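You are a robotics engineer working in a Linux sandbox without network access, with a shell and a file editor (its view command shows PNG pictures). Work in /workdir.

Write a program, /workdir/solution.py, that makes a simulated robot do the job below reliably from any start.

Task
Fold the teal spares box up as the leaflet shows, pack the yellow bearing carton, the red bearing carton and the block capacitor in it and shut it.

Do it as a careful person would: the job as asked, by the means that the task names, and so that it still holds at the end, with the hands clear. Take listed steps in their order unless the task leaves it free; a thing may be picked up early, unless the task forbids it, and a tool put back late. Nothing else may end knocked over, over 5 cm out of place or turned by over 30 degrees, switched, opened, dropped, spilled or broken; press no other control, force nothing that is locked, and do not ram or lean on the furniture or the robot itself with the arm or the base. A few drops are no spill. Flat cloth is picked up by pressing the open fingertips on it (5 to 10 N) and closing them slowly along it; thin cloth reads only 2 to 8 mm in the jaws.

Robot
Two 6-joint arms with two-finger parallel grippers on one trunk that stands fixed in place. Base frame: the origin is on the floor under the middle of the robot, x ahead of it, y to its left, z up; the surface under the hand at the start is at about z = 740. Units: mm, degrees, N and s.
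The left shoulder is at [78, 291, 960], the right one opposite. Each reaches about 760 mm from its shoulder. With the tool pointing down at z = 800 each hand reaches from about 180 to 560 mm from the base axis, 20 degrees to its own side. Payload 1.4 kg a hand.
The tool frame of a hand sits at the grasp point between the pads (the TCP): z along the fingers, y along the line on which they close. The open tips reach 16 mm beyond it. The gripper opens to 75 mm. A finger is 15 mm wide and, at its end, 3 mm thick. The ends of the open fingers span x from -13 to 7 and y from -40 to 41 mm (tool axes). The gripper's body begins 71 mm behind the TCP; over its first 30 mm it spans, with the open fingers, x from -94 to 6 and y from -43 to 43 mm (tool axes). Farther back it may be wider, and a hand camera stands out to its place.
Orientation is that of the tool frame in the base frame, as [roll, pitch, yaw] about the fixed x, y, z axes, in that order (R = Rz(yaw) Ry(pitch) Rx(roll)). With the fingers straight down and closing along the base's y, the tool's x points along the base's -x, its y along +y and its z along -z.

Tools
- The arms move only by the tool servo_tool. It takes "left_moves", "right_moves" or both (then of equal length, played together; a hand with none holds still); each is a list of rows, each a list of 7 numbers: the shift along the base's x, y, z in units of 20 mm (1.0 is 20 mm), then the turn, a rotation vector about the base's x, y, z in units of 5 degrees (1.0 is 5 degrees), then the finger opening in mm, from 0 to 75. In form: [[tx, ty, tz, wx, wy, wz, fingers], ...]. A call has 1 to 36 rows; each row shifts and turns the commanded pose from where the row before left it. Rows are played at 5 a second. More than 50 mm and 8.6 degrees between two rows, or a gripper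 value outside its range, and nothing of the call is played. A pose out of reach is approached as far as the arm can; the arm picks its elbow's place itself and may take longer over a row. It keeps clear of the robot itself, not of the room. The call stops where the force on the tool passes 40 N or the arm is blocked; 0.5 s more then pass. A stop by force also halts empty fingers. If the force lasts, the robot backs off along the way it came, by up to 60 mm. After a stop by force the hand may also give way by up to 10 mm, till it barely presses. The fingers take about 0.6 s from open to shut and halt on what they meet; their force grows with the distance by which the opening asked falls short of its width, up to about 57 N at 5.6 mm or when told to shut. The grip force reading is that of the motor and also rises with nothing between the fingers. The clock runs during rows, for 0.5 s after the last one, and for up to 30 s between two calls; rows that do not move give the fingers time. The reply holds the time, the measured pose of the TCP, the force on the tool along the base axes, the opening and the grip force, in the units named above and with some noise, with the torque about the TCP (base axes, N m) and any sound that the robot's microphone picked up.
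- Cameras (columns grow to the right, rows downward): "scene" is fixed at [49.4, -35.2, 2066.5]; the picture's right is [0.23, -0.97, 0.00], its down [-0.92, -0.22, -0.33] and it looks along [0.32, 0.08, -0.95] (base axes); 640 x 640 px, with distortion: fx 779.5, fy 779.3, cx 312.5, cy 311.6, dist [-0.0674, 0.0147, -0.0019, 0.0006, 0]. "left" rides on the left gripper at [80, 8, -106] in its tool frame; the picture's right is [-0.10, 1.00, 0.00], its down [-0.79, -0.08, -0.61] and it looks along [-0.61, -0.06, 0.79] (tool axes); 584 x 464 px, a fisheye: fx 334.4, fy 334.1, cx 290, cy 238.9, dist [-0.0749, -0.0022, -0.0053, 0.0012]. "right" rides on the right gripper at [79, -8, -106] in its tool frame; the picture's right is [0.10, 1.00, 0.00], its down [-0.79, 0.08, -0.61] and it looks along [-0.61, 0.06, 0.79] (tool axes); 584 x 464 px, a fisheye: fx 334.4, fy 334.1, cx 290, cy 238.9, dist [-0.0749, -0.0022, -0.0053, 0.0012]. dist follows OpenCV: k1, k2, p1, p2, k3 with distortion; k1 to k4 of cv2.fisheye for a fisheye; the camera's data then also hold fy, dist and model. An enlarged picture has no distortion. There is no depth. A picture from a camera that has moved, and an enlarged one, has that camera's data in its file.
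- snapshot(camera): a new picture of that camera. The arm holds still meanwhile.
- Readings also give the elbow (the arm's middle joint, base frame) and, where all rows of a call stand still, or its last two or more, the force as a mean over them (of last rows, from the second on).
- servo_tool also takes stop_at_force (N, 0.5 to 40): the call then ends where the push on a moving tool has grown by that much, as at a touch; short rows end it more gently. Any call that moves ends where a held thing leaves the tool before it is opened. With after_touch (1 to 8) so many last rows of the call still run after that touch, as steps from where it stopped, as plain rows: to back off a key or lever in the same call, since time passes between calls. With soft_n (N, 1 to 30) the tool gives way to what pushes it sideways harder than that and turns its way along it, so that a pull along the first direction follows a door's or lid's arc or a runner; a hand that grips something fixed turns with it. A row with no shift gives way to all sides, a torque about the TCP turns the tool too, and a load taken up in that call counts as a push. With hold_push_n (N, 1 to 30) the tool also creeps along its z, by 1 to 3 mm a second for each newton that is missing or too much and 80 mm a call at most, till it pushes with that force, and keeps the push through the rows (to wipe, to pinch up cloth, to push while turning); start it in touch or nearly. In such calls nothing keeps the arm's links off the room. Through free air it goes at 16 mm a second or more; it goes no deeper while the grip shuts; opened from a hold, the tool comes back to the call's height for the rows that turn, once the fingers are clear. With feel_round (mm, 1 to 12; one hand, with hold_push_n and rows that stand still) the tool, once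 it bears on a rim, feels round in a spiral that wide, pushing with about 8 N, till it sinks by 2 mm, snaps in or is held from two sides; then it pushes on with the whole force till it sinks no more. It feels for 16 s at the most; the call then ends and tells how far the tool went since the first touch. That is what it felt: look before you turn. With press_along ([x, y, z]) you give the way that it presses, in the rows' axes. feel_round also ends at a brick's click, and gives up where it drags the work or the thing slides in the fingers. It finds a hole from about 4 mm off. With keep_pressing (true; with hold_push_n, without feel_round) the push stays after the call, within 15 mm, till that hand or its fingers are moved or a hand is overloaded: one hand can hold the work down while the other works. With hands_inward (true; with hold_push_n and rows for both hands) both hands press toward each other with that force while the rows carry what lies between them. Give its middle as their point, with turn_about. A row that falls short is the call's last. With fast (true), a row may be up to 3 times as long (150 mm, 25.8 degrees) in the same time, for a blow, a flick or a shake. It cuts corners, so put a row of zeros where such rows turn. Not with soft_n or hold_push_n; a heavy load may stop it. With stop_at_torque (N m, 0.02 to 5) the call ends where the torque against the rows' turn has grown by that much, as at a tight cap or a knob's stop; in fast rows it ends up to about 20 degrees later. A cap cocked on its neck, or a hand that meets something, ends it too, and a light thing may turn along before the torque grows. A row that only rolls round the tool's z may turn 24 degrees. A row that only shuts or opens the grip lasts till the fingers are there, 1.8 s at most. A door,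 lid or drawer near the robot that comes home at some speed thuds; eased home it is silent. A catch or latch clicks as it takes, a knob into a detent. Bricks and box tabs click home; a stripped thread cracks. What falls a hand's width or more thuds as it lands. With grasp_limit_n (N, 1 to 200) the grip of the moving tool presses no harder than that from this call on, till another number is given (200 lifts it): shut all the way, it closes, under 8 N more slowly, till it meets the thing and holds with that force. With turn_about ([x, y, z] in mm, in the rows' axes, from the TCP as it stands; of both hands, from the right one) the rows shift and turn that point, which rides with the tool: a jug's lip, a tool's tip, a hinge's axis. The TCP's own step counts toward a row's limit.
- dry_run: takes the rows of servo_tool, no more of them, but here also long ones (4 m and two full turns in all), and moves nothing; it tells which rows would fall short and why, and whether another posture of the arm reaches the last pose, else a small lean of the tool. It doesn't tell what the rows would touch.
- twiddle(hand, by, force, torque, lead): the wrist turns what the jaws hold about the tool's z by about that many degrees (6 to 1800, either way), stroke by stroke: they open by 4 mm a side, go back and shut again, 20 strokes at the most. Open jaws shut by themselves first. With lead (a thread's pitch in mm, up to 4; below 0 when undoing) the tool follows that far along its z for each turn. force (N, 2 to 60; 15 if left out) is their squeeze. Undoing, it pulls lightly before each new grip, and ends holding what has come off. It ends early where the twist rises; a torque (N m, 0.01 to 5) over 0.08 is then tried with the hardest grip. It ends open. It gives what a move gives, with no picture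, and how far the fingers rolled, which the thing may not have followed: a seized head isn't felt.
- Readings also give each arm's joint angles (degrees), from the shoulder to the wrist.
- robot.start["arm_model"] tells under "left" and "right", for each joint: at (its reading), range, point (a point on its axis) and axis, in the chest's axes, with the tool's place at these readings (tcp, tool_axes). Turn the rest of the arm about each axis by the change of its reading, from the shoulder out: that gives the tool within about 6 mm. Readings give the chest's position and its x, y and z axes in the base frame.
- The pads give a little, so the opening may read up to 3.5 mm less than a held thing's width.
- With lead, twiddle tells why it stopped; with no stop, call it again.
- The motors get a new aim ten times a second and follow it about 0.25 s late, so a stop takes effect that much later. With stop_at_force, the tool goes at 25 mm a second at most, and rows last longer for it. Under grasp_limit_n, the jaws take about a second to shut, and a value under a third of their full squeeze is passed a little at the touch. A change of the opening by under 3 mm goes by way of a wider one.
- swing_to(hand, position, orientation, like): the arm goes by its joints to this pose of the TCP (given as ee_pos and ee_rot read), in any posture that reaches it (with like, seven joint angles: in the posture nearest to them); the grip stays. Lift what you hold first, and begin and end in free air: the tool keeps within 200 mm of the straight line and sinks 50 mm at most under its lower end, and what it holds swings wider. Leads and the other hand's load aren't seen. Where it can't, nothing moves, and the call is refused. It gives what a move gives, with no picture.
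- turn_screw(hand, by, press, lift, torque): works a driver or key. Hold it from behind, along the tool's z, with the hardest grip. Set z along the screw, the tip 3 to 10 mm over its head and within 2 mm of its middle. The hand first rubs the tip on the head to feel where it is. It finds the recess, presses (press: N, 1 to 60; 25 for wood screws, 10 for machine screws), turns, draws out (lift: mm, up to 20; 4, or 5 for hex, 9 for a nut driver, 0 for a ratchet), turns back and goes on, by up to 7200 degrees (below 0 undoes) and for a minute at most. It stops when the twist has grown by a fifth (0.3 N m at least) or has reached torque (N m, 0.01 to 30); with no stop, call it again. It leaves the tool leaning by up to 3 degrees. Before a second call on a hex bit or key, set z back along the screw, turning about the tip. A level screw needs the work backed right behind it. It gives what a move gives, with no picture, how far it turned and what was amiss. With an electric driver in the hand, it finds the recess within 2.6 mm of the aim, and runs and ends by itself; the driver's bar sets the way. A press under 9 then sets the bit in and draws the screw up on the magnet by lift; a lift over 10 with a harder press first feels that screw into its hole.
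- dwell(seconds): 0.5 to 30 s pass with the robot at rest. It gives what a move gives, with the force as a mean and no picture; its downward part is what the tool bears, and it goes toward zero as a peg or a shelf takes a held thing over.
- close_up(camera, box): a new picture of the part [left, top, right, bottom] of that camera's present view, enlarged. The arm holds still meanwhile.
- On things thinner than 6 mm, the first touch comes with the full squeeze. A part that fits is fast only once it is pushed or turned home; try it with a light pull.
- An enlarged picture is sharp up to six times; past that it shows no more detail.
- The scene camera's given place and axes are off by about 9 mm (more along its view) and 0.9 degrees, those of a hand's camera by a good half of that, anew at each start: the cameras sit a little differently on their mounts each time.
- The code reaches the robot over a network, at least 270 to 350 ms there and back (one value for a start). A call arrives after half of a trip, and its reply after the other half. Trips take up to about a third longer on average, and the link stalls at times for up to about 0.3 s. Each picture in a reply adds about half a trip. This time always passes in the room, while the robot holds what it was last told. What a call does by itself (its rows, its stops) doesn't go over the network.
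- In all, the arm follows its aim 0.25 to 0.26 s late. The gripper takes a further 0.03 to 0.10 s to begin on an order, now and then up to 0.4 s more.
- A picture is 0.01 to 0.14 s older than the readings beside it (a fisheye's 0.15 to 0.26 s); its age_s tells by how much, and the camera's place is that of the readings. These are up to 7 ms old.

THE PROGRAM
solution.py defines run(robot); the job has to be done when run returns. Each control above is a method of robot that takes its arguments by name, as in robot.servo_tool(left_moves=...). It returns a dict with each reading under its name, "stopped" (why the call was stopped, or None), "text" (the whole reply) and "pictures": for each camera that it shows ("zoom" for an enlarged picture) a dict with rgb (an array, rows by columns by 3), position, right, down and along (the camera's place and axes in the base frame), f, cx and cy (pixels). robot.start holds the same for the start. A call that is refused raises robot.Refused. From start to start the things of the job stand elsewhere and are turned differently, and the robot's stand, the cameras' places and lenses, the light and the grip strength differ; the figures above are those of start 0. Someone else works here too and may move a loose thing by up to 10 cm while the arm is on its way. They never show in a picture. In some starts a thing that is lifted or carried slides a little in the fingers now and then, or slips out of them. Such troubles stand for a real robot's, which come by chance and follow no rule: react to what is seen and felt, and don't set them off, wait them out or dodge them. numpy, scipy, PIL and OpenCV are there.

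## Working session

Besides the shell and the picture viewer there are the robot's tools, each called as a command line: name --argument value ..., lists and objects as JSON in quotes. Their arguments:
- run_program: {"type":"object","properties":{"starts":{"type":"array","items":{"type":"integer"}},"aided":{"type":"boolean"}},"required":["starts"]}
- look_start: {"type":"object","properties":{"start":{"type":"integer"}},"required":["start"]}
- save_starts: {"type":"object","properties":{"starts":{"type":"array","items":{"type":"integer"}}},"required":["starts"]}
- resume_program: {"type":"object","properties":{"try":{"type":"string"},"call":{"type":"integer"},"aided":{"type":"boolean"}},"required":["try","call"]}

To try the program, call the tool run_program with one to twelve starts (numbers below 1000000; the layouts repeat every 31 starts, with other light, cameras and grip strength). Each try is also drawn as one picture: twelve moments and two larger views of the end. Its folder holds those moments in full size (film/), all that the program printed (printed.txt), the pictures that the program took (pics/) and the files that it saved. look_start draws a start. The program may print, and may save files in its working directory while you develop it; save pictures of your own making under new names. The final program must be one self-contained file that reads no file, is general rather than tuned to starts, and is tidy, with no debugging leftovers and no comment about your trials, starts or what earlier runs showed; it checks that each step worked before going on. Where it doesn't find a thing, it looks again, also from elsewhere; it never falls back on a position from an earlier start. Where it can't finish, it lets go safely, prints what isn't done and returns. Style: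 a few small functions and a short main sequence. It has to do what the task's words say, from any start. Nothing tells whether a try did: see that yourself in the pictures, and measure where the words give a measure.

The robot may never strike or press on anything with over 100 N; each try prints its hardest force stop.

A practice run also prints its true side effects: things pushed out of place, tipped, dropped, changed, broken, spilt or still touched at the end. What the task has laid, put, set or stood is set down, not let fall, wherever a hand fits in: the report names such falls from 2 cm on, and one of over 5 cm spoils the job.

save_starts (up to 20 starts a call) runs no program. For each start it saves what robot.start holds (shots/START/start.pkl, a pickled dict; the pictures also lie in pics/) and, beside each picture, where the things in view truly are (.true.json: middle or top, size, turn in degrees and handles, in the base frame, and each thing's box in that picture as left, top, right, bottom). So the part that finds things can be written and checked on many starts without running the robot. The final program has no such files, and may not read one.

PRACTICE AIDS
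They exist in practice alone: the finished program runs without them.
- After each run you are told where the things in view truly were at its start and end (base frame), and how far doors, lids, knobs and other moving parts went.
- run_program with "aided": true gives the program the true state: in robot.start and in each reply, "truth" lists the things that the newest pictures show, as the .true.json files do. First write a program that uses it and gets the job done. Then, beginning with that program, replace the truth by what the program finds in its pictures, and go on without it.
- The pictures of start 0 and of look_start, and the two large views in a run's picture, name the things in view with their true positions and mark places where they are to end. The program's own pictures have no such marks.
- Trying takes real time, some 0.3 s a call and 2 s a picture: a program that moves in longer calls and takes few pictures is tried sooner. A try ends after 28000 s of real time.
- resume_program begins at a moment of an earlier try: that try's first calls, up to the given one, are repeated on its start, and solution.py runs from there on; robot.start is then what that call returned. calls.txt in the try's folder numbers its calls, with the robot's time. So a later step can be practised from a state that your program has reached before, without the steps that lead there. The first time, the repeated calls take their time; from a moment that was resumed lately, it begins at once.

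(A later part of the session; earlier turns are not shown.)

View /workdir/tmp/a.png

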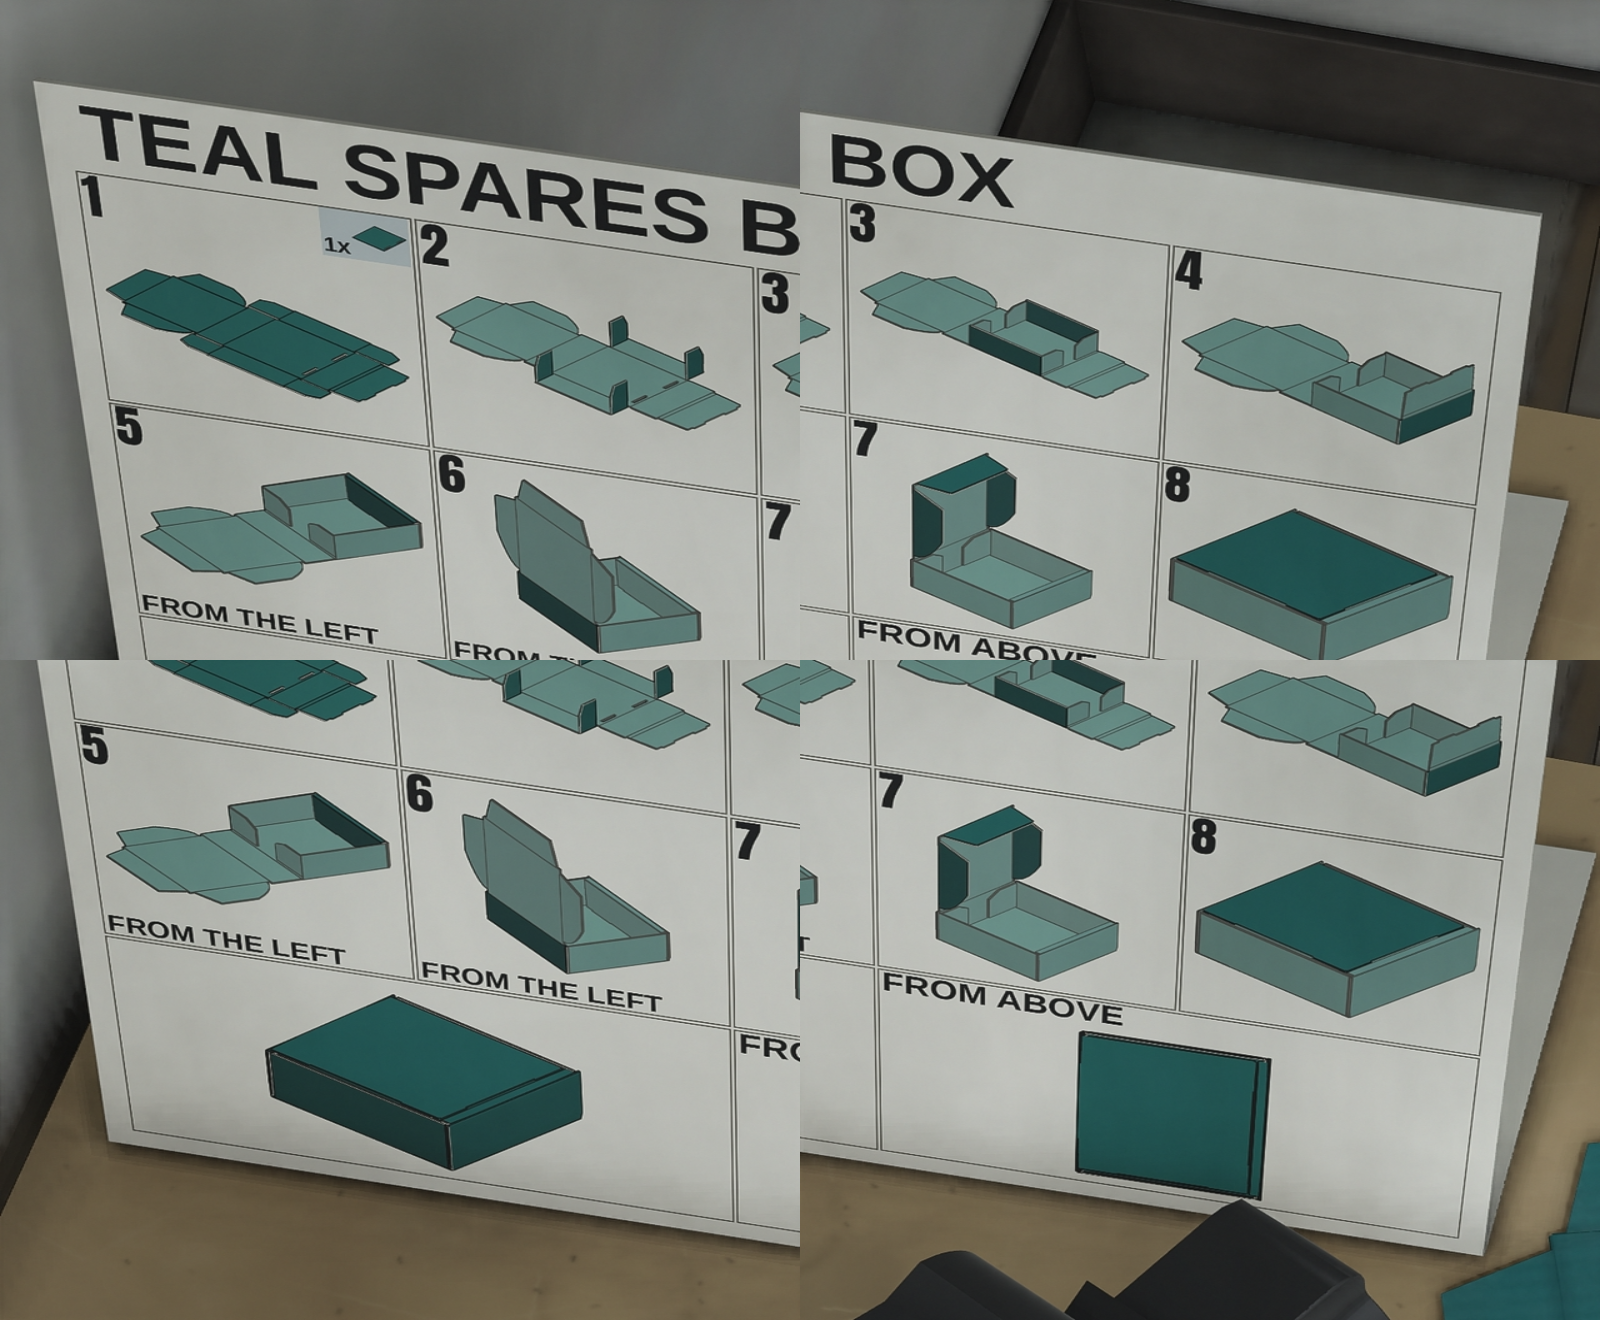

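```bash
cd /workdir; cat > tmp/ortho.py <<'E'
import cv2,json,numpy as np
def ortho(path,c,yaw,xr,yr,s=3,z=743):
    im=cv2.imread(path+'.png'); cam=json.load(open(path+'.json'))
    a=np.radians(yaw); ex=np.array([np.cos(a),np.sin(a),0]); ey=np.array([-np.sin(a),np.cos(a),0])
    X,Y=np.meshgrid(np.arange(xr[0],xr[1],1/s),np.arange(yr[1],yr[0],-1/s))
    P=np.array([c[0],c[1],z])+X[...,None]*ex+Y[...,None]*ey-np.array(cam['position'])
    d=P@np.array(cam['along']); u=cam['cx']+cam['f']*(P@np.array(cam['right']))/d; v=cam['cy']+cam['f']*(P@np.array(cam['down']))/d
    return cv2.remap(im,u.astype('f4'),v.astype('f4'),cv2.INTER_CUBIC)
o=ortho('runs/003_start0/pics/006_zoom',(426,-35),20,(-220,340),(-170,170),s=3)
o=cv2.convertScaleAbs(o,alpha=1.5)
cv2.imwrite('tmp/a.png',o)
E
python3 tmp/ortho.py
```

```text
(no output)
```

View /workdir/tmp/a.png

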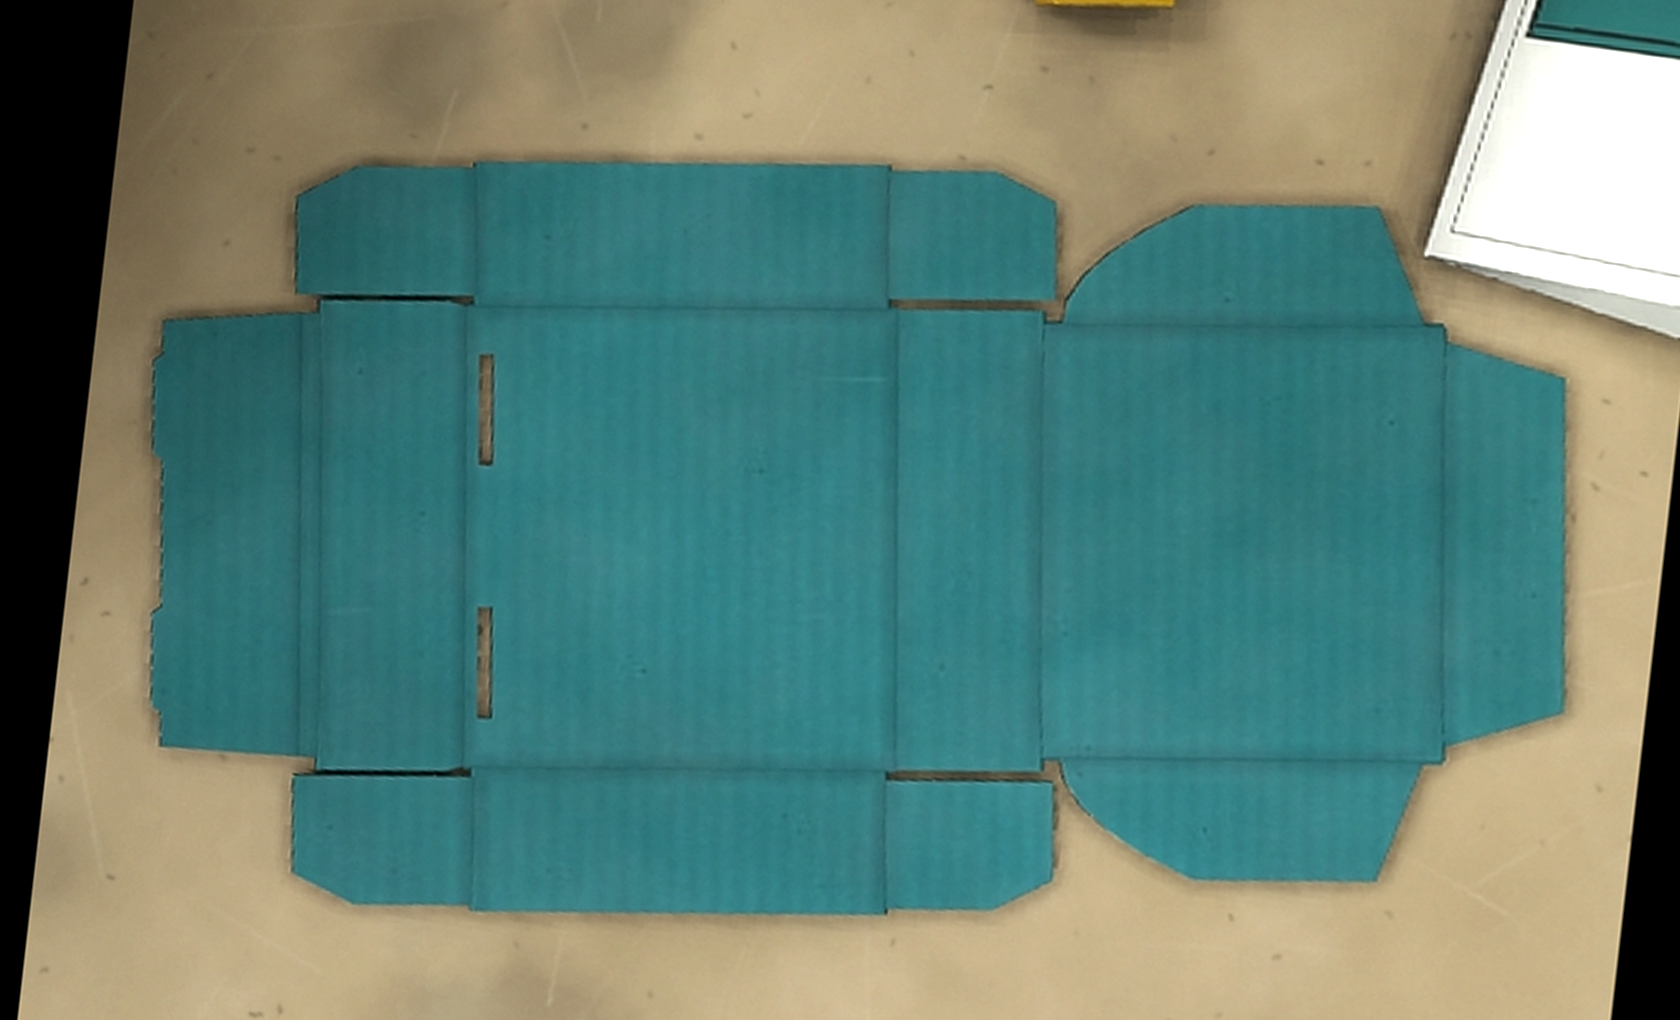

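```bash
cd /workdir; python3 - <<'E'
import json,glob,pickle
names=set()
for f in glob.glob('shots/*/pics/*.true.json'):
    for t in json.load(open(f))['things']: names.add(t['name'])
print(names)
for s in range(31):
    d=pickle.load(open(f'shots/{s}/start.pkl','rb'))
    c=d['pictures']['scene']
    print(s,c['position'].round(),c['along'].round(2),round(c['f']),d['pictures']['left']['f'],d['left_ee_pos'],d['right_ee_pos'],d['chest position'])
for t in json.load(open('shots/1/pics/000_scene.true.json'))['things']:
    if 'lid' in t['name'] or 'flap' in t['name'] or 'tuck' in t['name']: print(t)
E
cat > dev.py <<'E'
import numpy as np, cv2, pickle
from scipy.spatial.transform import Rotation as Rot
np.set_printoptions(precision=1,suppress=True,linewidth=200)
def rv(v): return Rot.from_rotvec(np.radians(v)).as_matrix()
def logR(R): return np.degrees(Rot.from_matrix(R).as_rotvec())
def eul(e): return Rot.from_euler('xyz',e,degrees=True).as_matrix()
DOWN=np.diag([-1.,1,-1])
def down(yaw=0): return rv([0,0,yaw])@DOWN
class Dev:
    def __init__(s,robot):
        s.robot=robot; s.r=robot.start; s.log=[]
        s.cmd={h:s.meas(h) for h in('left','right')}
        s.w={h:min(75,s.r[h+'_width']) for h in('left','right')}
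    def meas(s,h): return np.array(s.r[h+'_ee_pos']),eul(s.r[h+'_ee_rot'])
    def note(s,r,tag=None):
        s.r=r
        s.log.append(dict({k:v for k,v in r.items() if k not in('text','pictures')},cmd=dict(s.cmd),tag=tag,pics={c:{k:v for k,v in p.items() if k!='rgb'} for c,p in r['pictures'].items()}))
        return r
    def go(s,tag=None,step=25,turn=6,n=None,hold=0,**kw):
        t={h:kw.pop(h) for h in('left','right') if h in kw}
        d={}
        for h,(p,R,w) in t.items():
            p0,R0=s.cmd[h]
            p=p0 if p is None else np.array(p,float); R=R0 if R is None else R
            if w is not None: s.w[h]=w
            d[h]=(p-p0,logR(R@R0.T)); s.cmd[h]=(p,R)
        if n is None: n=int(max(1,max(max(np.ceil(np.linalg.norm(a)/step),np.ceil(np.linalg.norm(b)/turn)) for a,b in d.values())))
        left=n
        while left>0:
            k=min(left,36-hold); left-=k
            rows={h+'_moves':[[*map(float,a/n/20),*map(float,b/n/5),float(s.w[h])]]*k+[[0,0,0,0,0,0,float(s.w[h])]]*(hold if not left else 0) for h,(a,b) in d.items()}
            r=s.note(s.robot.servo_tool(**rows,**kw),tag)
            if r['stopped']: print('STOP',tag,r['stopped']); break
        return r
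    def show(s,h,tag=''):
        p,R=s.meas(h)
        print(tag,h[0],'t',s.r['time'],'p',p,'e',p-s.cmd[h][0],'er',logR(R@s.cmd[h][1].T),'F',np.array(s.r[h+'_ft_force']),'w',s.r[h+'_width'])
    def snap(s,c,tag=None): return s.note(s.robot.snapshot(camera=c),tag)['pictures'][c]
    def zoom(s,c,box,tag=None): return s.note(s.robot.close_up(camera=c,box=[int(b) for b in box]),tag)['pictures']['zoom']
    def save(s): pickle.dump(s.log,open('log.pkl','wb'))
def project(cam,P):
    q=np.asarray(P,float)-cam['position']
    x,y,z=q@cam['right'],q@cam['down'],q@cam['along']
    if cam.get('model')=='fisheye':
        r=np.hypot(x,y)+1e-9; t=np.arctan2(r,z); k=cam['dist']; t2=t*t
        g=t*(1+t2*(k[0]+t2*(k[1]+t2*(k[2]+t2*k[3]))))/r; a,b=x*g,y*g
    else:
        a,b=x/z,y/z
        if 'dist' in cam:
            k1,k2,p1,p2,k3=cam['dist']; r2=a*a+b*b; g=1+r2*(k1+r2*(k2+r2*k3))
            a,b=a*g+2*p1*a*b+p2*(r2+2*a*a),b*g+p1*(r2+2*b*b)+2*p2*a*b
    return np.stack([cam['cx']+cam['f']*a,cam['cy']+cam.get('fy',cam['f'])*b],-1)
E
cat > solution.py <<'E'
import sys; sys.path.insert(0,'/workdir')
from dev import *
def run(robot):
    D=Dev(robot); sc=robot.start['pictures']['scene']
    D.go(left=([300,350,1000],down(),75),right=([400,-150,860],down(),75)); D.show('right')
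    for i in range(3):
        D.go(right=(None,None,75)); D.show('right','zero')
    for ax in range(3):
      for sg in (1,-1):
        for i in range(5):
            p=D.cmd['right'][0].copy(); p[ax]+=sg*2
            D.go(right=(p,None,75)); D.show('right',f'step{ax} {sg}')
    for yaw,w in[(0,75),(45,0),(90,75),(90,0),(135,75),(-45,75)]:
        D.go(right=(None,down(yaw),w),hold=3); D.show('right',f'yaw {yaw}')
        c=project(sc,D.meas('right')[0]+[0,0,70])
        D.zoom('scene',[max(0,c[0]-170),max(0,c[1]-170),c[0]+170,c[1]+170])
    D.snap('right'); D.go(right=(None,None,0),hold=3); D.snap('right')
    D.save()
E
```

```text
{'teal spares box back wall', 'teal spares box right side', 'block capacitor', 'teal spares box right front ear', 'teal spares box wall top', 'teal spares box right back ear', 'teal spares box inner wall', 'bearing carton', 'teal spares box front wall', 'teal spares box inside', 'teal spares box left side', 'teal spares box left back ear', 'teal spares box right lid wing', 'teal spares box left front ear', 'teal spares box', 'teal spares box lid flap', 'teal spares box left lid wing', 'teal spares box lid'}
0 [  49.  -35. 2066.] [ 0.32  0.08 -0.95] 780 334.4 [295.3, 157.9, 996.2] [317.9, -106.2, 952.4] [-0.0, -0.1, 960.0]
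1 [  26. -782. 1849.] [ 0.25  0.59 -0.77] 813 334.4 [311.0, 119.3, 952.7] [299.3, -146.9, 1022.0] [-0.1, 0.3, 960.0]
2 [ -38. -779. 1082.] [ 0.45  0.85 -0.27] 674 334.4 [283.5, 176.2, 1001.9] [261.4, -76.9, 985.7] [-0.1, 0.2, 959.8]
3 [ 116.  -56. 1780.] [ 0.31  0.04 -0.95] 648 334.4 [261.2, 85.2, 998.9] [283.5, -176.6, 1017.4] [0.2, 0.1, 959.9]
4 [ 135.  -13. 1772.] [ 0.25  0.14 -0.96] 593 334.4 [283.8, 177.5, 1024.2] [313.7, -112.9, 951.6] [-0.1, -0.1, 959.9]
5 [ -76. -245. 2090.] [ 0.41  0.17 -0.9 ] 813 334.4 [303.8, 138.6, 993.0] [267.4, -63.7, 1002.3] [-0.0, -0.0, 960.0]
6 [ 176.  215. 1787.] [ 0.25 -0.15 -0.96] 499 334.4 [359.8, 162.4, 952.4] [364.0, -160.4, 952.0] [-0.1, 0.1, 960.0]
7 [ 230.  -20. 1776.] [ 0.21  0.25 -0.94] 639 334.4 [334.0, 273.0, 977.8] [271.6, -22.9, 973.9] [0.0, 0.0, 960.0]
8 [  96. -788. 1177.] [ 0.37  0.85 -0.38] 813 334.4 [305.6, 122.3, 975.7] [301.8, -142.9, 1004.0] [0.1, -0.1, 960.0]
9 [ -66.  166. 2194.] [ 0.26 -0.13 -0.96] 652 334.4 [325.3, 84.1, 952.6] [300.3, -145.4, 989.8] [0.0, 0.0, 959.9]
10 [  46. -138. 2106.] [ 0.36  0.08 -0.93] 813 334.4 [290.3, 166.6, 1003.7] [315.7, -114.1, 952.5] [0.0, -0.0, 960.0]
11 [ 144.  243. 1863.] [ 0.21 -0.1  -0.97] 520 334.4 [362.1, 162.4, 952.9] [350.2, -180.6, 952.5] [0.1, 0.1, 960.1]
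12 [ -31.  -62. 2049.] [ 0.39  0.12 -0.91] 813 334.4 [348.8, 189.7, 951.1] [324.9, -77.8, 951.4] [0.0, 0.1, 959.9]
13 [ 194. -536. 1534.] [ 0.33  0.6  -0.73] 677 334.4 [253.1, 100.4, 1020.7] [305.6, -133.2, 1002.2] [0.2, 0.0, 960.0]
14 [ 164. -710. 1498.] [ 0.28  0.65 -0.7 ] 644 334.4 [323.4, 79.8, 953.4] [295.0, -156.1, 989.5] [-0.1, -0.1, 960.3]
15 [-150.   74. 2123.] [ 0.38 -0.07 -0.92] 732 334.4 [314.8, 110.4, 993.1] [348.8, -185.6, 952.4] [-0.1, 0.1, 959.9]
16 [-111.  192. 2129.] [ 0.31 -0.04 -0.95] 813 334.4 [347.1, 192.5, 952.2] [306.1, -133.0, 974.6] [0.2, 0.0, 959.8]
17 [ 209.   17. 1779.] [ 0.24 -0.01 -0.97] 545 334.4 [313.8, 112.9, 952.0] [301.9, -142.1, 1011.1] [-0.1, 0.0, 960.0]
18 [ -19. -850. 1670.] [ 0.37  0.64 -0.67] 736 334.4 [265.7, 459.2, 984.6] [306.9, -134.1, 1015.3] [-0.2, -0.1, 960.2]
19 [  59.  -52. 2077.] [ 0.34  0.11 -0.93] 813 334.4 [348.3, 188.7, 952.4] [323.6, -84.7, 952.7] [0.1, 0.1, 960.1]
20 [ 179. -717. 1402.] [ 0.23  0.71 -0.67] 703 334.4 [293.7, 158.1, 981.6] [323.0, -87.0, 953.0] [-0.0, -0.1, 959.9]
21 [  14. -104. 2082.] [ 0.33  0.15 -0.93] 813 334.4 [301.4, 258.0, 972.1] [271.8, -22.1, 986.0] [0.1, 0.1, 960.0]
22 [  83.  197. 1778.] [ 0.33 -0.14 -0.93] 492 334.4 [328.1, 223.3, 952.7] [265.6, -62.8, 979.7] [-0.2, -0.0, 960.0]
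23 [ -474. -1335.  2325.] [ 0.4   0.62 -0.68] 813 334.4 [296.6, 400.9, 966.9] [364.2, -269.9, 952.4] [-0.1, 0.0, 960.0]
24 [ 159.  182. 1790.] [ 0.28 -0.01 -0.96] 490 334.4 [322.8, 230.4, 997.6] [269.2, -49.9, 1002.5] [0.0, -0.2, 960.0]
25 [ 143. -580. 1365.] [ 0.43  0.71 -0.56] 553 334.4 [343.1, 194.5, 951.9] [257.1, -80.0, 999.5] [-0.0, 0.1, 960.0]
26 [ 310. -490. 1571.] [ 0.14  0.59 -0.79] 730 334.4 [308.9, 132.7, 1011.8] [303.0, -139.1, 995.7] [-0.0, -0.1, 960.2]
27 [ -74. -669. 1888.] [ 0.35  0.44 -0.83] 788 334.4 [306.9, 130.3, 999.6] [305.9, -125.0, 953.1] [-0.1, -0.3, 959.9]
28 [  345. -1044.  1575.] [ 0.04  0.82 -0.57] 813 334.4 [307.0, 122.2, 952.7] [313.1, -113.7, 952.2] [0.0, 0.1, 959.9]
29 [ 189. -144. 1826.] [ 0.21  0.08 -0.98] 574 334.4 [262.3, 75.4, 984.3] [373.3, -249.2, 952.1] [-0.0, 0.1, 960.0]
30 [  98.  123. 2129.] [ 0.27 -0.02 -0.96] 809 334.4 [303.1, 144.3, 991.0] [301.6, -144.6, 979.5] [0.2, -0.2, 959.9]
{'name': 'teal spares box lid', 'centre': [325.0, -237.0, 741.0], 'moves': 'turns', 'axis': [-1.0, 0.06, 0.0], 'pivot': [329.0, -171.0, 741.0], 'now': 0.0, 'shut_open': [90.0, 0.0], 'box': [290, 412, 409, 513]}
{'name': 'teal spares box right lid wing', 'centre': [235.0, -235.0, 741.0], 'handles': [[221.0, -245.0, 741.0]], 'moves': 'turns', 'axis': [0.06, 1.0, 0.0], 'pivot': [253.0, -233.0, 741.0], 'now': 0.0, 'shut_open': [90.0, 0.0], 'box': [276, 441, 317, 509]}
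```

run_program --starts '[8]'

```text
start 8: the program ran to its end; ended at 64 s after 49 calls; force stops 0; side effects: none; picture: runs/004_start8/film.png
truly, at the start (base frame, mm): teal spares box middle [490.0, -126.0, 741.0], turned 10.0 degrees; bearing carton middle [505.0, 255.0, 748.0], turned 77.0 degrees; teal spares box inside top [490.0, -124.0, 743.0], turned 10.0 degrees; bearing carton middle [604.0, 102.0, 748.0], turned 28.0 degrees; block capacitor middle [397.0, -317.0, 750.0], turned -80.0 degrees; teal spares box left lid wing middle [370.0, 46.0, 741.0], turned to 0.0 degrees (shut 90.0, open 0.0); teal spares box lid flap middle [445.0, 142.0, 741.0], turned to 0.0 degrees (shut 90.0, open 0.0); teal spares box left side middle [391.0, -143.0, 741.0], turned to -0.0 degrees (shut 90.0, open 0.0); teal spares box lid middle [459.0, 58.0, 741.0], turned to 0.0 degrees (shut 90.0, open 0.0); teal spares box left back ear middle [375.0, -49.0, 741.0], turned to 0.0 degrees (shut 90.0, open 0.0); teal spares box left front ear middle [407.0, -239.0, 741.0], turned to -0.0 degrees (shut 90.0, open 0.0); teal spares box back wall middle [474.0, -32.0, 741.0], turned to -0.0 degrees (shut 90.0, open 0.0); teal spares box right lid wing middle [548.0, 76.0, 741.0], turned to 0.0 degrees (shut 90.0, open 0.0); teal spares box front wall middle [506.0, -220.0, 741.0], turned to -0.0 degrees (shut 90.0, open 0.0); teal spares box wall top middle [511.0, -247.0, 741.0], turned to -0.0 degrees (shut 90.0, open 0.0); teal spares box inner wall middle [515.0, -274.0, 741.0], turned to 0.0 degrees (shut 90.0, open 0.0)
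truly, at the end (base frame, mm): teal spares box middle [490.0, -126.0, 741.0], turned 10.0 degrees; bearing carton middle [505.0, 255.0, 748.0], turned 77.0 degrees; teal spares box inside top [490.0, -124.0, 743.0], turned 10.0 degrees; bearing carton middle [604.0, 102.0, 748.0], turned 28.0 degrees; block capacitor middle [397.0, -317.0, 750.0], turned -80.0 degrees; teal spares box left side middle [391.0, -143.0, 741.0], turned to -0.0 degrees (shut 90.0, open 0.0); teal spares box left front ear middle [407.0, -239.0, 741.0], turned to -0.0 degrees (shut 90.0, open 0.0); teal spares box left back ear middle [375.0, -49.0, 741.0], turned to 0.0 degrees (shut 90.0, open 0.0); teal spares box front wall middle [506.0, -220.0, 741.0], turned to -0.0 degrees (shut 90.0, open 0.0); teal spares box back wall middle [474.0, -32.0, 741.0], turned to -0.0 degrees (shut 90.0, open 0.0); teal spares box wall top middle [511.0, -247.0, 741.0], turned to -0.0 degrees (shut 90.0, open 0.0); teal spares box inner wall middle [515.0, -274.0, 741.0], turned to 0.0 degrees (shut 90.0, open 0.0); teal spares box left lid wing middle [370.0, 46.0, 741.0], turned to 0.0 degrees (shut 90.0, open 0.0); teal spares box right side middle [590.0, -109.0, 741.0], turned to -0.0 degrees (shut 90.0, open 0.0); teal spares box lid middle [459.0, 58.0, 741.0], turned to 0.0 degrees (shut 90.0, open 0.0); teal spares box right front ear middle [606.0, -205.0, 741.0], turned to -0.0 degrees (shut 90.0, open 0.0)
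truly, parts that move: teal spares box left lid wing turns from 90 (shut) to 0 (open) degrees: 0 at the start, 0 to 0 on the way, 0 at the end; teal spares box lid flap turns from 90 (shut) to 0 (open) degrees: 0 at the start, 0 to 0 on the way, 0 at the end; teal spares box left side turns from 90 (shut) to 0 (open) degrees: -0 at the start, -0 to -0 on the way, -0 at the end; teal spares box lid turns from 90 (shut) to 0 (open) degrees: 0 at the start, 0 to 0 on the way, 0 at the end; teal spares box left back ear turns from 90 (shut) to 0 (open) degrees: 0 at the start, 0 to 0 on the way, 0 at the end; teal spares box left front ear turns from 90 (shut) to 0 (open) degrees: -0 at the start, -0 to -0 on the way, -0 at the end; teal spares box back wall turns from 90 (shut) to 0 (open) degrees: -0 at the start, -0 to -0 on the way, -0 at the end; teal spares box right lid wing turns from 90 (shut) to 0 (open) degrees: 0 at the start, 0 to 0 on the way, 0 at the end
.9] e [ 0.6 -0.4 -0.1] er [0.  0.  0.1] F [-1.9 -1.5 -1.1] w 75.0
step1 1 r t 20.6 p [ 401.6 -143.   860.5] e [ 1.6 -1.   0.5] er [ 0.1 -0.2  0.1] F [ 0.7 -0.5  0.9] w 75.0
step1 1 r t 21.6 p [ 401.6 -141.5  861.1] e [ 1.6 -1.5  1.1] er [ 0.1 -0.3  0. ] F [-1.8 -1.6  0.8] w 75.0
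step1 -1 r t 22.7 p [ 401.6 -141.9  861.1] e [1.6 0.1 1.1] er [ 0.1 -0.3  0. ] F [-3.3 -0.5 -0.8] w 75.0
step1 -1 r t 23.7 p [ 402.2 -142.5  861.3] e [2.2 1.5 1.3] er [ 0.2 -0.3 -0.1] F [3.5 2.8 0. ] w 75.0
step1 -1 r t 24.8 p [ 400.9 -144.8  859.9] e [ 0.9  1.2 -0.1] er [0. 0. 0.] F [0.1 0.3 0.1] w 75.0
step1 -1 r t 25.8 p [ 399.4 -146.9  858.8] e [-0.6  1.1 -1.2] er [-0.1  0.3  0. ] F [3.8 1.1 0.7] w 75.0
step1 -1 r t 26.9 p [ 398.8 -148.8  859.1] e [-1.2  1.2 -0.9] er [-0.2  0.4  0. ] F [ 5.2  2.1 -0.1] w 75.0
step2 1 r t 27.9 p [ 398.6 -149.6  859.5] e [-1.4  0.4 -2.5] er [-0.2  0.6  0. ] F [-1.9 -0.1 -2.3] w 75.0
step2 1 r t 28.9 p [ 399.6 -149.3  861.2] e [-0.4  0.7 -2.8] er [-0.1  0.2  0. ] F [ 1.4  1.8 -0.4] w 75.0
step2 1 r t 29.9 p [ 398.7 -149.6  861.9] e [-1.3  0.4 -4.1] er [-0.2  0.4  0. ] F [-0.1  1.2 -0.8] w 75.0
step2 1 r t 31.0 p [ 398.4 -150.7  863.9] e [-1.6 -0.7 -4.1] er [-0.2  0.5  0.1] F [ 0.   0.3 -2. ] w 75.0
step2 1 r t 32.0 p [ 398.3 -150.1  865. ] e [-1.7 -0.1 -5. ] er [-0.2  0.5  0.1] F [ 0.6  0.1 -1.3] w 75.0
step2 -1 r t 33.1 p [ 398.5 -149.8  865.1] e [-1.5  0.2 -2.9] er [-0.1  0.3  0.1] F [ 1.8  0.6 -0.6] w 75.0
step2 -1 r t 34.1 p [ 398.1 -150.1  864.5] e [-1.9 -0.1 -1.5] er [-0.2  0.4  0.1] F [ 1.9  0.7 -0.3] w 75.0
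step2 -1 r t 35.1 p [ 397.8 -149.6  863.5] e [-2.2  0.4 -0.5] er [-0.1  0.4  0.2] F [ 2.1 -0.5  0.6] w 75.0
step2 -1 r t 36.2 p [ 397.5 -150.1  862.3] e [-2.5 -0.1  0.3] er [-0.1  0.4  0.1] F [1.6 1.2 0.7] w 75.0
step2 -1 r t 37.2 p [ 396.8 -150.5  860.2] e [-3.2 -0.5  0.2] er [-0.1  0.3  0.1] F [2.3 0.9 0.4] w 75.0
yaw 0 r t 38.9 p [ 396.7 -150.6  860.1] e [-3.3 -0.6  0.1] er [-0.1  0.4  0.1] F [1.  0.4 1.1] w 75.0
yaw 45 r t 42.4 p [ 399.4 -149.8  859.5] e [-0.6  0.2 -0.5] er [-0.2  0.1 -0.2] F [ 2.  -0.5 -1. ] w 0.3
yaw 90 r t 46.0 p [ 399.3 -151.7  857.4] e [-0.7 -1.7 -2.6] er [-0.4  0.5 -0.2] F [ 2.4  1.4 -1.2] w 75.2
yaw 90 r t 48.7 p [ 398.8 -151.2  857.8] e [-1.2 -1.2 -2.2] er [-0.3  0.3 -0.1] F [ 2.   0.2 -0.1] w 0.0
yaw 135 r t 52.4 p [ 401.  -148.6  858.8] e [ 1.   1.4 -1.2] er [-0.2  0.4 -0.2] F [ 2.8  0.5 -0.1] w 74.8
yaw -45 r t 60.4 p [ 397.7 -149.2  857.7] e [-2.3  0.8 -2.3] er [-0.1  0.4  0.3] F [ 2.2 -0.4 -0.9] w 74.8
```

```bash
cd /workdir; ls runs/004_start8 runs/004_start8/pics/*.png; cat > mont.py <<'E'
#!/usr/bin/env python3
import cv2,sys,numpy as np,os
# usage: mont.py cols width [-g gain] files...
a=sys.argv[1:]; cols=int(a[0]); W=int(a[1]); a=a[2:]; g=1
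if a[0]=='-g': g=float(a[1]); a=a[2:]
ims=[]
for f in a:
    i=cv2.imread(f); i=cv2.resize(i,(W,int(W*i.shape[0]/i.shape[1])),interpolation=cv2.INTER_AREA)
    if g!=1: i=(255*(i/255.)**(1/g)).astype('u1')
    cv2.putText(i,os.path.basename(f)[:-4],(3,14),0,0.5,(0,255,255),1,cv2.LINE_AA); ims.append(i)
H=max(i.shape[0] for i in ims)
ims=[cv2.copyMakeBorder(i,0,H-i.shape[0],0,0,0) for i in ims]
while len(ims)%cols: ims.append(ims[0]*0)
cv2.imwrite('/workdir/tmp/a.png',np.vstack([np.hstack(ims[k:k+cols]) for k in range(0,len(ims),cols)]))
E
chmod +x mont.py; ./mont.py 3 560 -g 1.6 runs/004_start8/pics/*zoom.png
```

```text
runs/004_start8/pics/000_left.png
runs/004_start8/pics/000_right.png
runs/004_start8/pics/000_scene.png
runs/004_start8/pics/043_zoom.png
runs/004_start8/pics/045_zoom.png
runs/004_start8/pics/048_zoom.png
runs/004_start8/pics/050_zoom.png
runs/004_start8/pics/053_zoom.png
runs/004_start8/pics/056_zoom.png
runs/004_start8/pics/057_right.png
runs/004_start8/pics/059_right.png

runs/004_start8:
calls.txt
film
film.png
log.pkl
pics
printed.txt
solution.py
```

View /workdir/tmp/a.png

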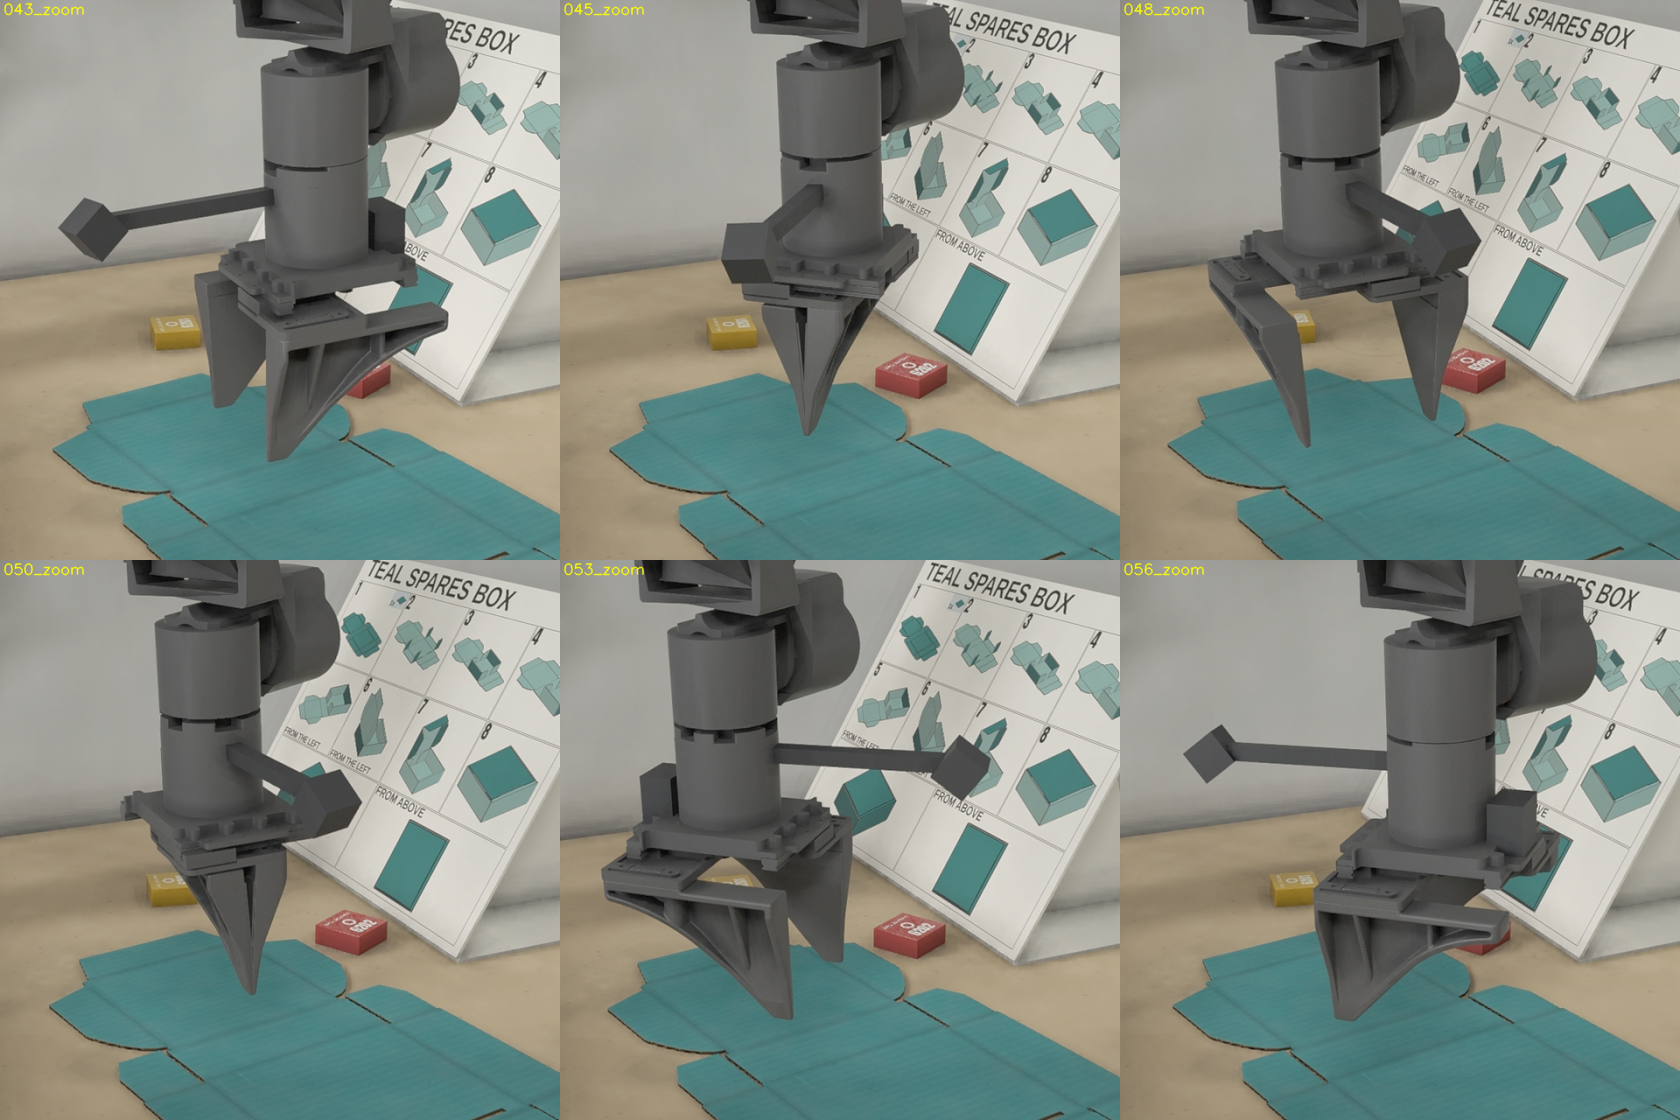

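```bash
cd /workdir; cat > tmp/geo.py <<'E'
import json,numpy as np,collections
np.set_printoptions(precision=2,suppress=True)
S=[]
for s in range(31):
    T={}
    for c in ['scene','left','right']:
        for t in json.load(open(f'shots/{s}/pics/000_{c}.true.json'))['things']:
            if t['name'].startswith('teal'): T[t['name'][16:]]=t
    P={}
    for n,t in T.items():
        for k in('centre','pivot','top'):
            if k in t: P[n,k]=np.array(t[k][:2])
        if 'handles' in t: P[n,'h']=np.array(t['handles'][0][:2])
    S.append((P,np.array(T['']['centre'][:2]),np.radians(T['']['yaw']+90)))
R=lambda a:np.array([[np.cos(a),-np.sin(a)],[np.sin(a),np.cos(a)]])
for it in range(5):
    M=collections.defaultdict(list)
    for P,c,a in S:
        for k,p in P.items(): M[k].append(R(a).T@(p-c))
    m={k:np.mean(v,0) for k,v in M.items()}
    for i,(P,c,a) in enumerate(S):
        A=np.array([m[k] for k in P]);B=np.array([P[k] for k in P]);A0=A-A.mean(0);B0=B-B.mean(0)
        a=np.arctan2((A0[:,0]*B0[:,1]-A0[:,1]*B0[:,0]).sum(),(A0*B0).sum()); S[i]=(P,B.mean(0)-R(a)@A.mean(0),a)
for k in sorted(m): print(k,m[k],len(M[k]))
import pickle; pickle.dump([(c,np.degrees(a)) for P,c,a in S],open('tmp/boxposes.pkl','wb'))
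E
python3 tmp/geo.py; ./mont.py 2 700 -g 1.5 runs/004_start8/pics/05[79]_right.png
```

```text
('', 'centre') [ 0.01 -0.01] 31
('back wall', 'centre') [95.73 -0.02] 31
('back wall', 'pivot') [71.58 -0.09] 31
('front wall', 'centre') [-95.69  -0.12] 31
('front wall', 'pivot') [-71.57  -0.1 ] 31
('inner wall', 'centre') [-150.17   -0.1 ] 27
('inner wall', 'h') [-165.72   -0.06] 27
('inner wall', 'pivot') [-126.45   -0.05] 27
('inside', 'top') [ 1.61 -0.13] 31
('left back ear', 'centre') [ 95.19 100.42] 25
('left back ear', 'h') [115.71  90.79] 25
('left back ear', 'pivot') [ 68.1  101.17] 25
('left front ear', 'centre') [-97.47 100.44] 27
('left front ear', 'h') [-120.29   90.59] 27
('left front ear', 'pivot') [-68.27 101.19] 27
('left lid wing', 'centre') [189.24  89.98] 11
('left lid wing', 'h') [200.32 103.86] 11
('left lid wing', 'pivot') [186.41  71.93] 11
('left side', 'centre') [ -0.09 100.64] 29
('left side', 'pivot') [ 0.01 76.43] 29
('lid', 'centre') [186.26  -0.09] 18
('lid', 'pivot') [119.72  -0.2 ] 18
('lid flap', 'centre') [272.13  -0.12] 6
('lid flap', 'h') [284.75  -0.23] 6
('lid flap', 'pivot') [252.66  -0.23] 6
('right back ear', 'centre') [  95.16 -100.5 ] 27
('right back ear', 'h') [115.84 -96.28] 27
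('right back ear', 'pivot') [  68.09 -101.36] 27
('right front ear', 'centre') [ -97.42 -100.64] 29
('right front ear', 'h') [-120.2   -96.34] 29
('right front ear', 'pivot') [ -68.26 -101.41] 29
('right lid wing', 'centre') [189.31 -90.19] 22
('right lid wing', 'h') [ 200.44 -104.05] 22
('right lid wing', 'pivot') [186.39 -72.  ] 22
('right side', 'centre') [   0.04 -100.84] 29
('right side', 'pivot') [ -0.04 -76.56] 29
('wall top', 'centre') [-123.22   -0.09] 29
('wall top', 'pivot') [-119.53   -0.15] 29
```

View /workdir/tmp/a.png

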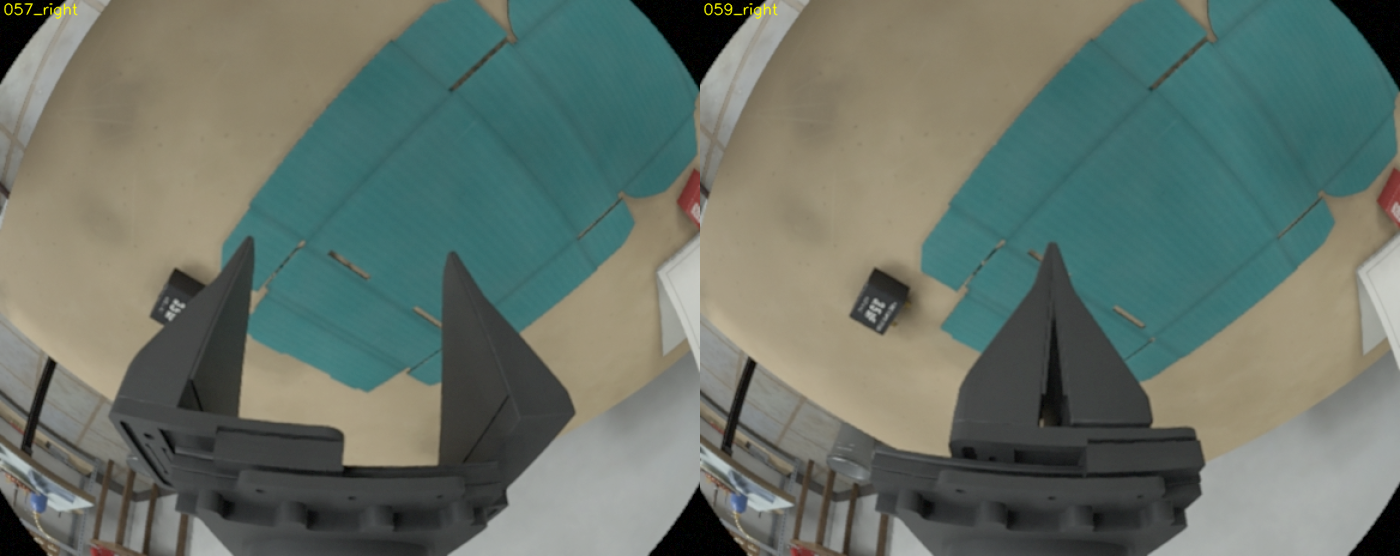

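```bash
cd /workdir; cat > tmp/ortho_all.py <<'E'
import sys; sys.path.insert(0,'/workdir')
from dev import *
ims=[]
X,Y=np.meshgrid(np.arange(1000,0,-5.),np.arange(700,-700,-5.),indexing='ij')
P=np.stack([X,Y,X*0+740],-1)
for s in range(31):
    c=pickle.load(open(f'shots/{s}/start.pkl','rb'))['pictures']['scene']
    uv=project(c,P).astype('f4')
    o=cv2.remap(c['rgb'],uv[...,0],uv[...,1],cv2.INTER_LINEAR)[:,:,::-1].copy()
    o=(255*(o/255.)**.8).astype('u1')
    for x in (200,400,600,800): cv2.line(o,(0,(1000-x)//5),(279,(1000-x)//5),(255,255,0),1) if x in(200,600) else None
    for y in (-400,0,400): cv2.line(o,((700-y)//5,0),((700-y)//5,199),(255,255,0),1)
    cv2.putText(o,str(s),(3,14),0,.5,(0,255,255),1)
    ims.append(o)
ims+= [ims[0]*0]*5
cv2.imwrite('tmp/a.png',np.vstack([np.hstack(ims[i*6:i*6+6]) for i in range(6)])[:1200])
E
python3 tmp/ortho_all.py
```

```text
(no output)
```

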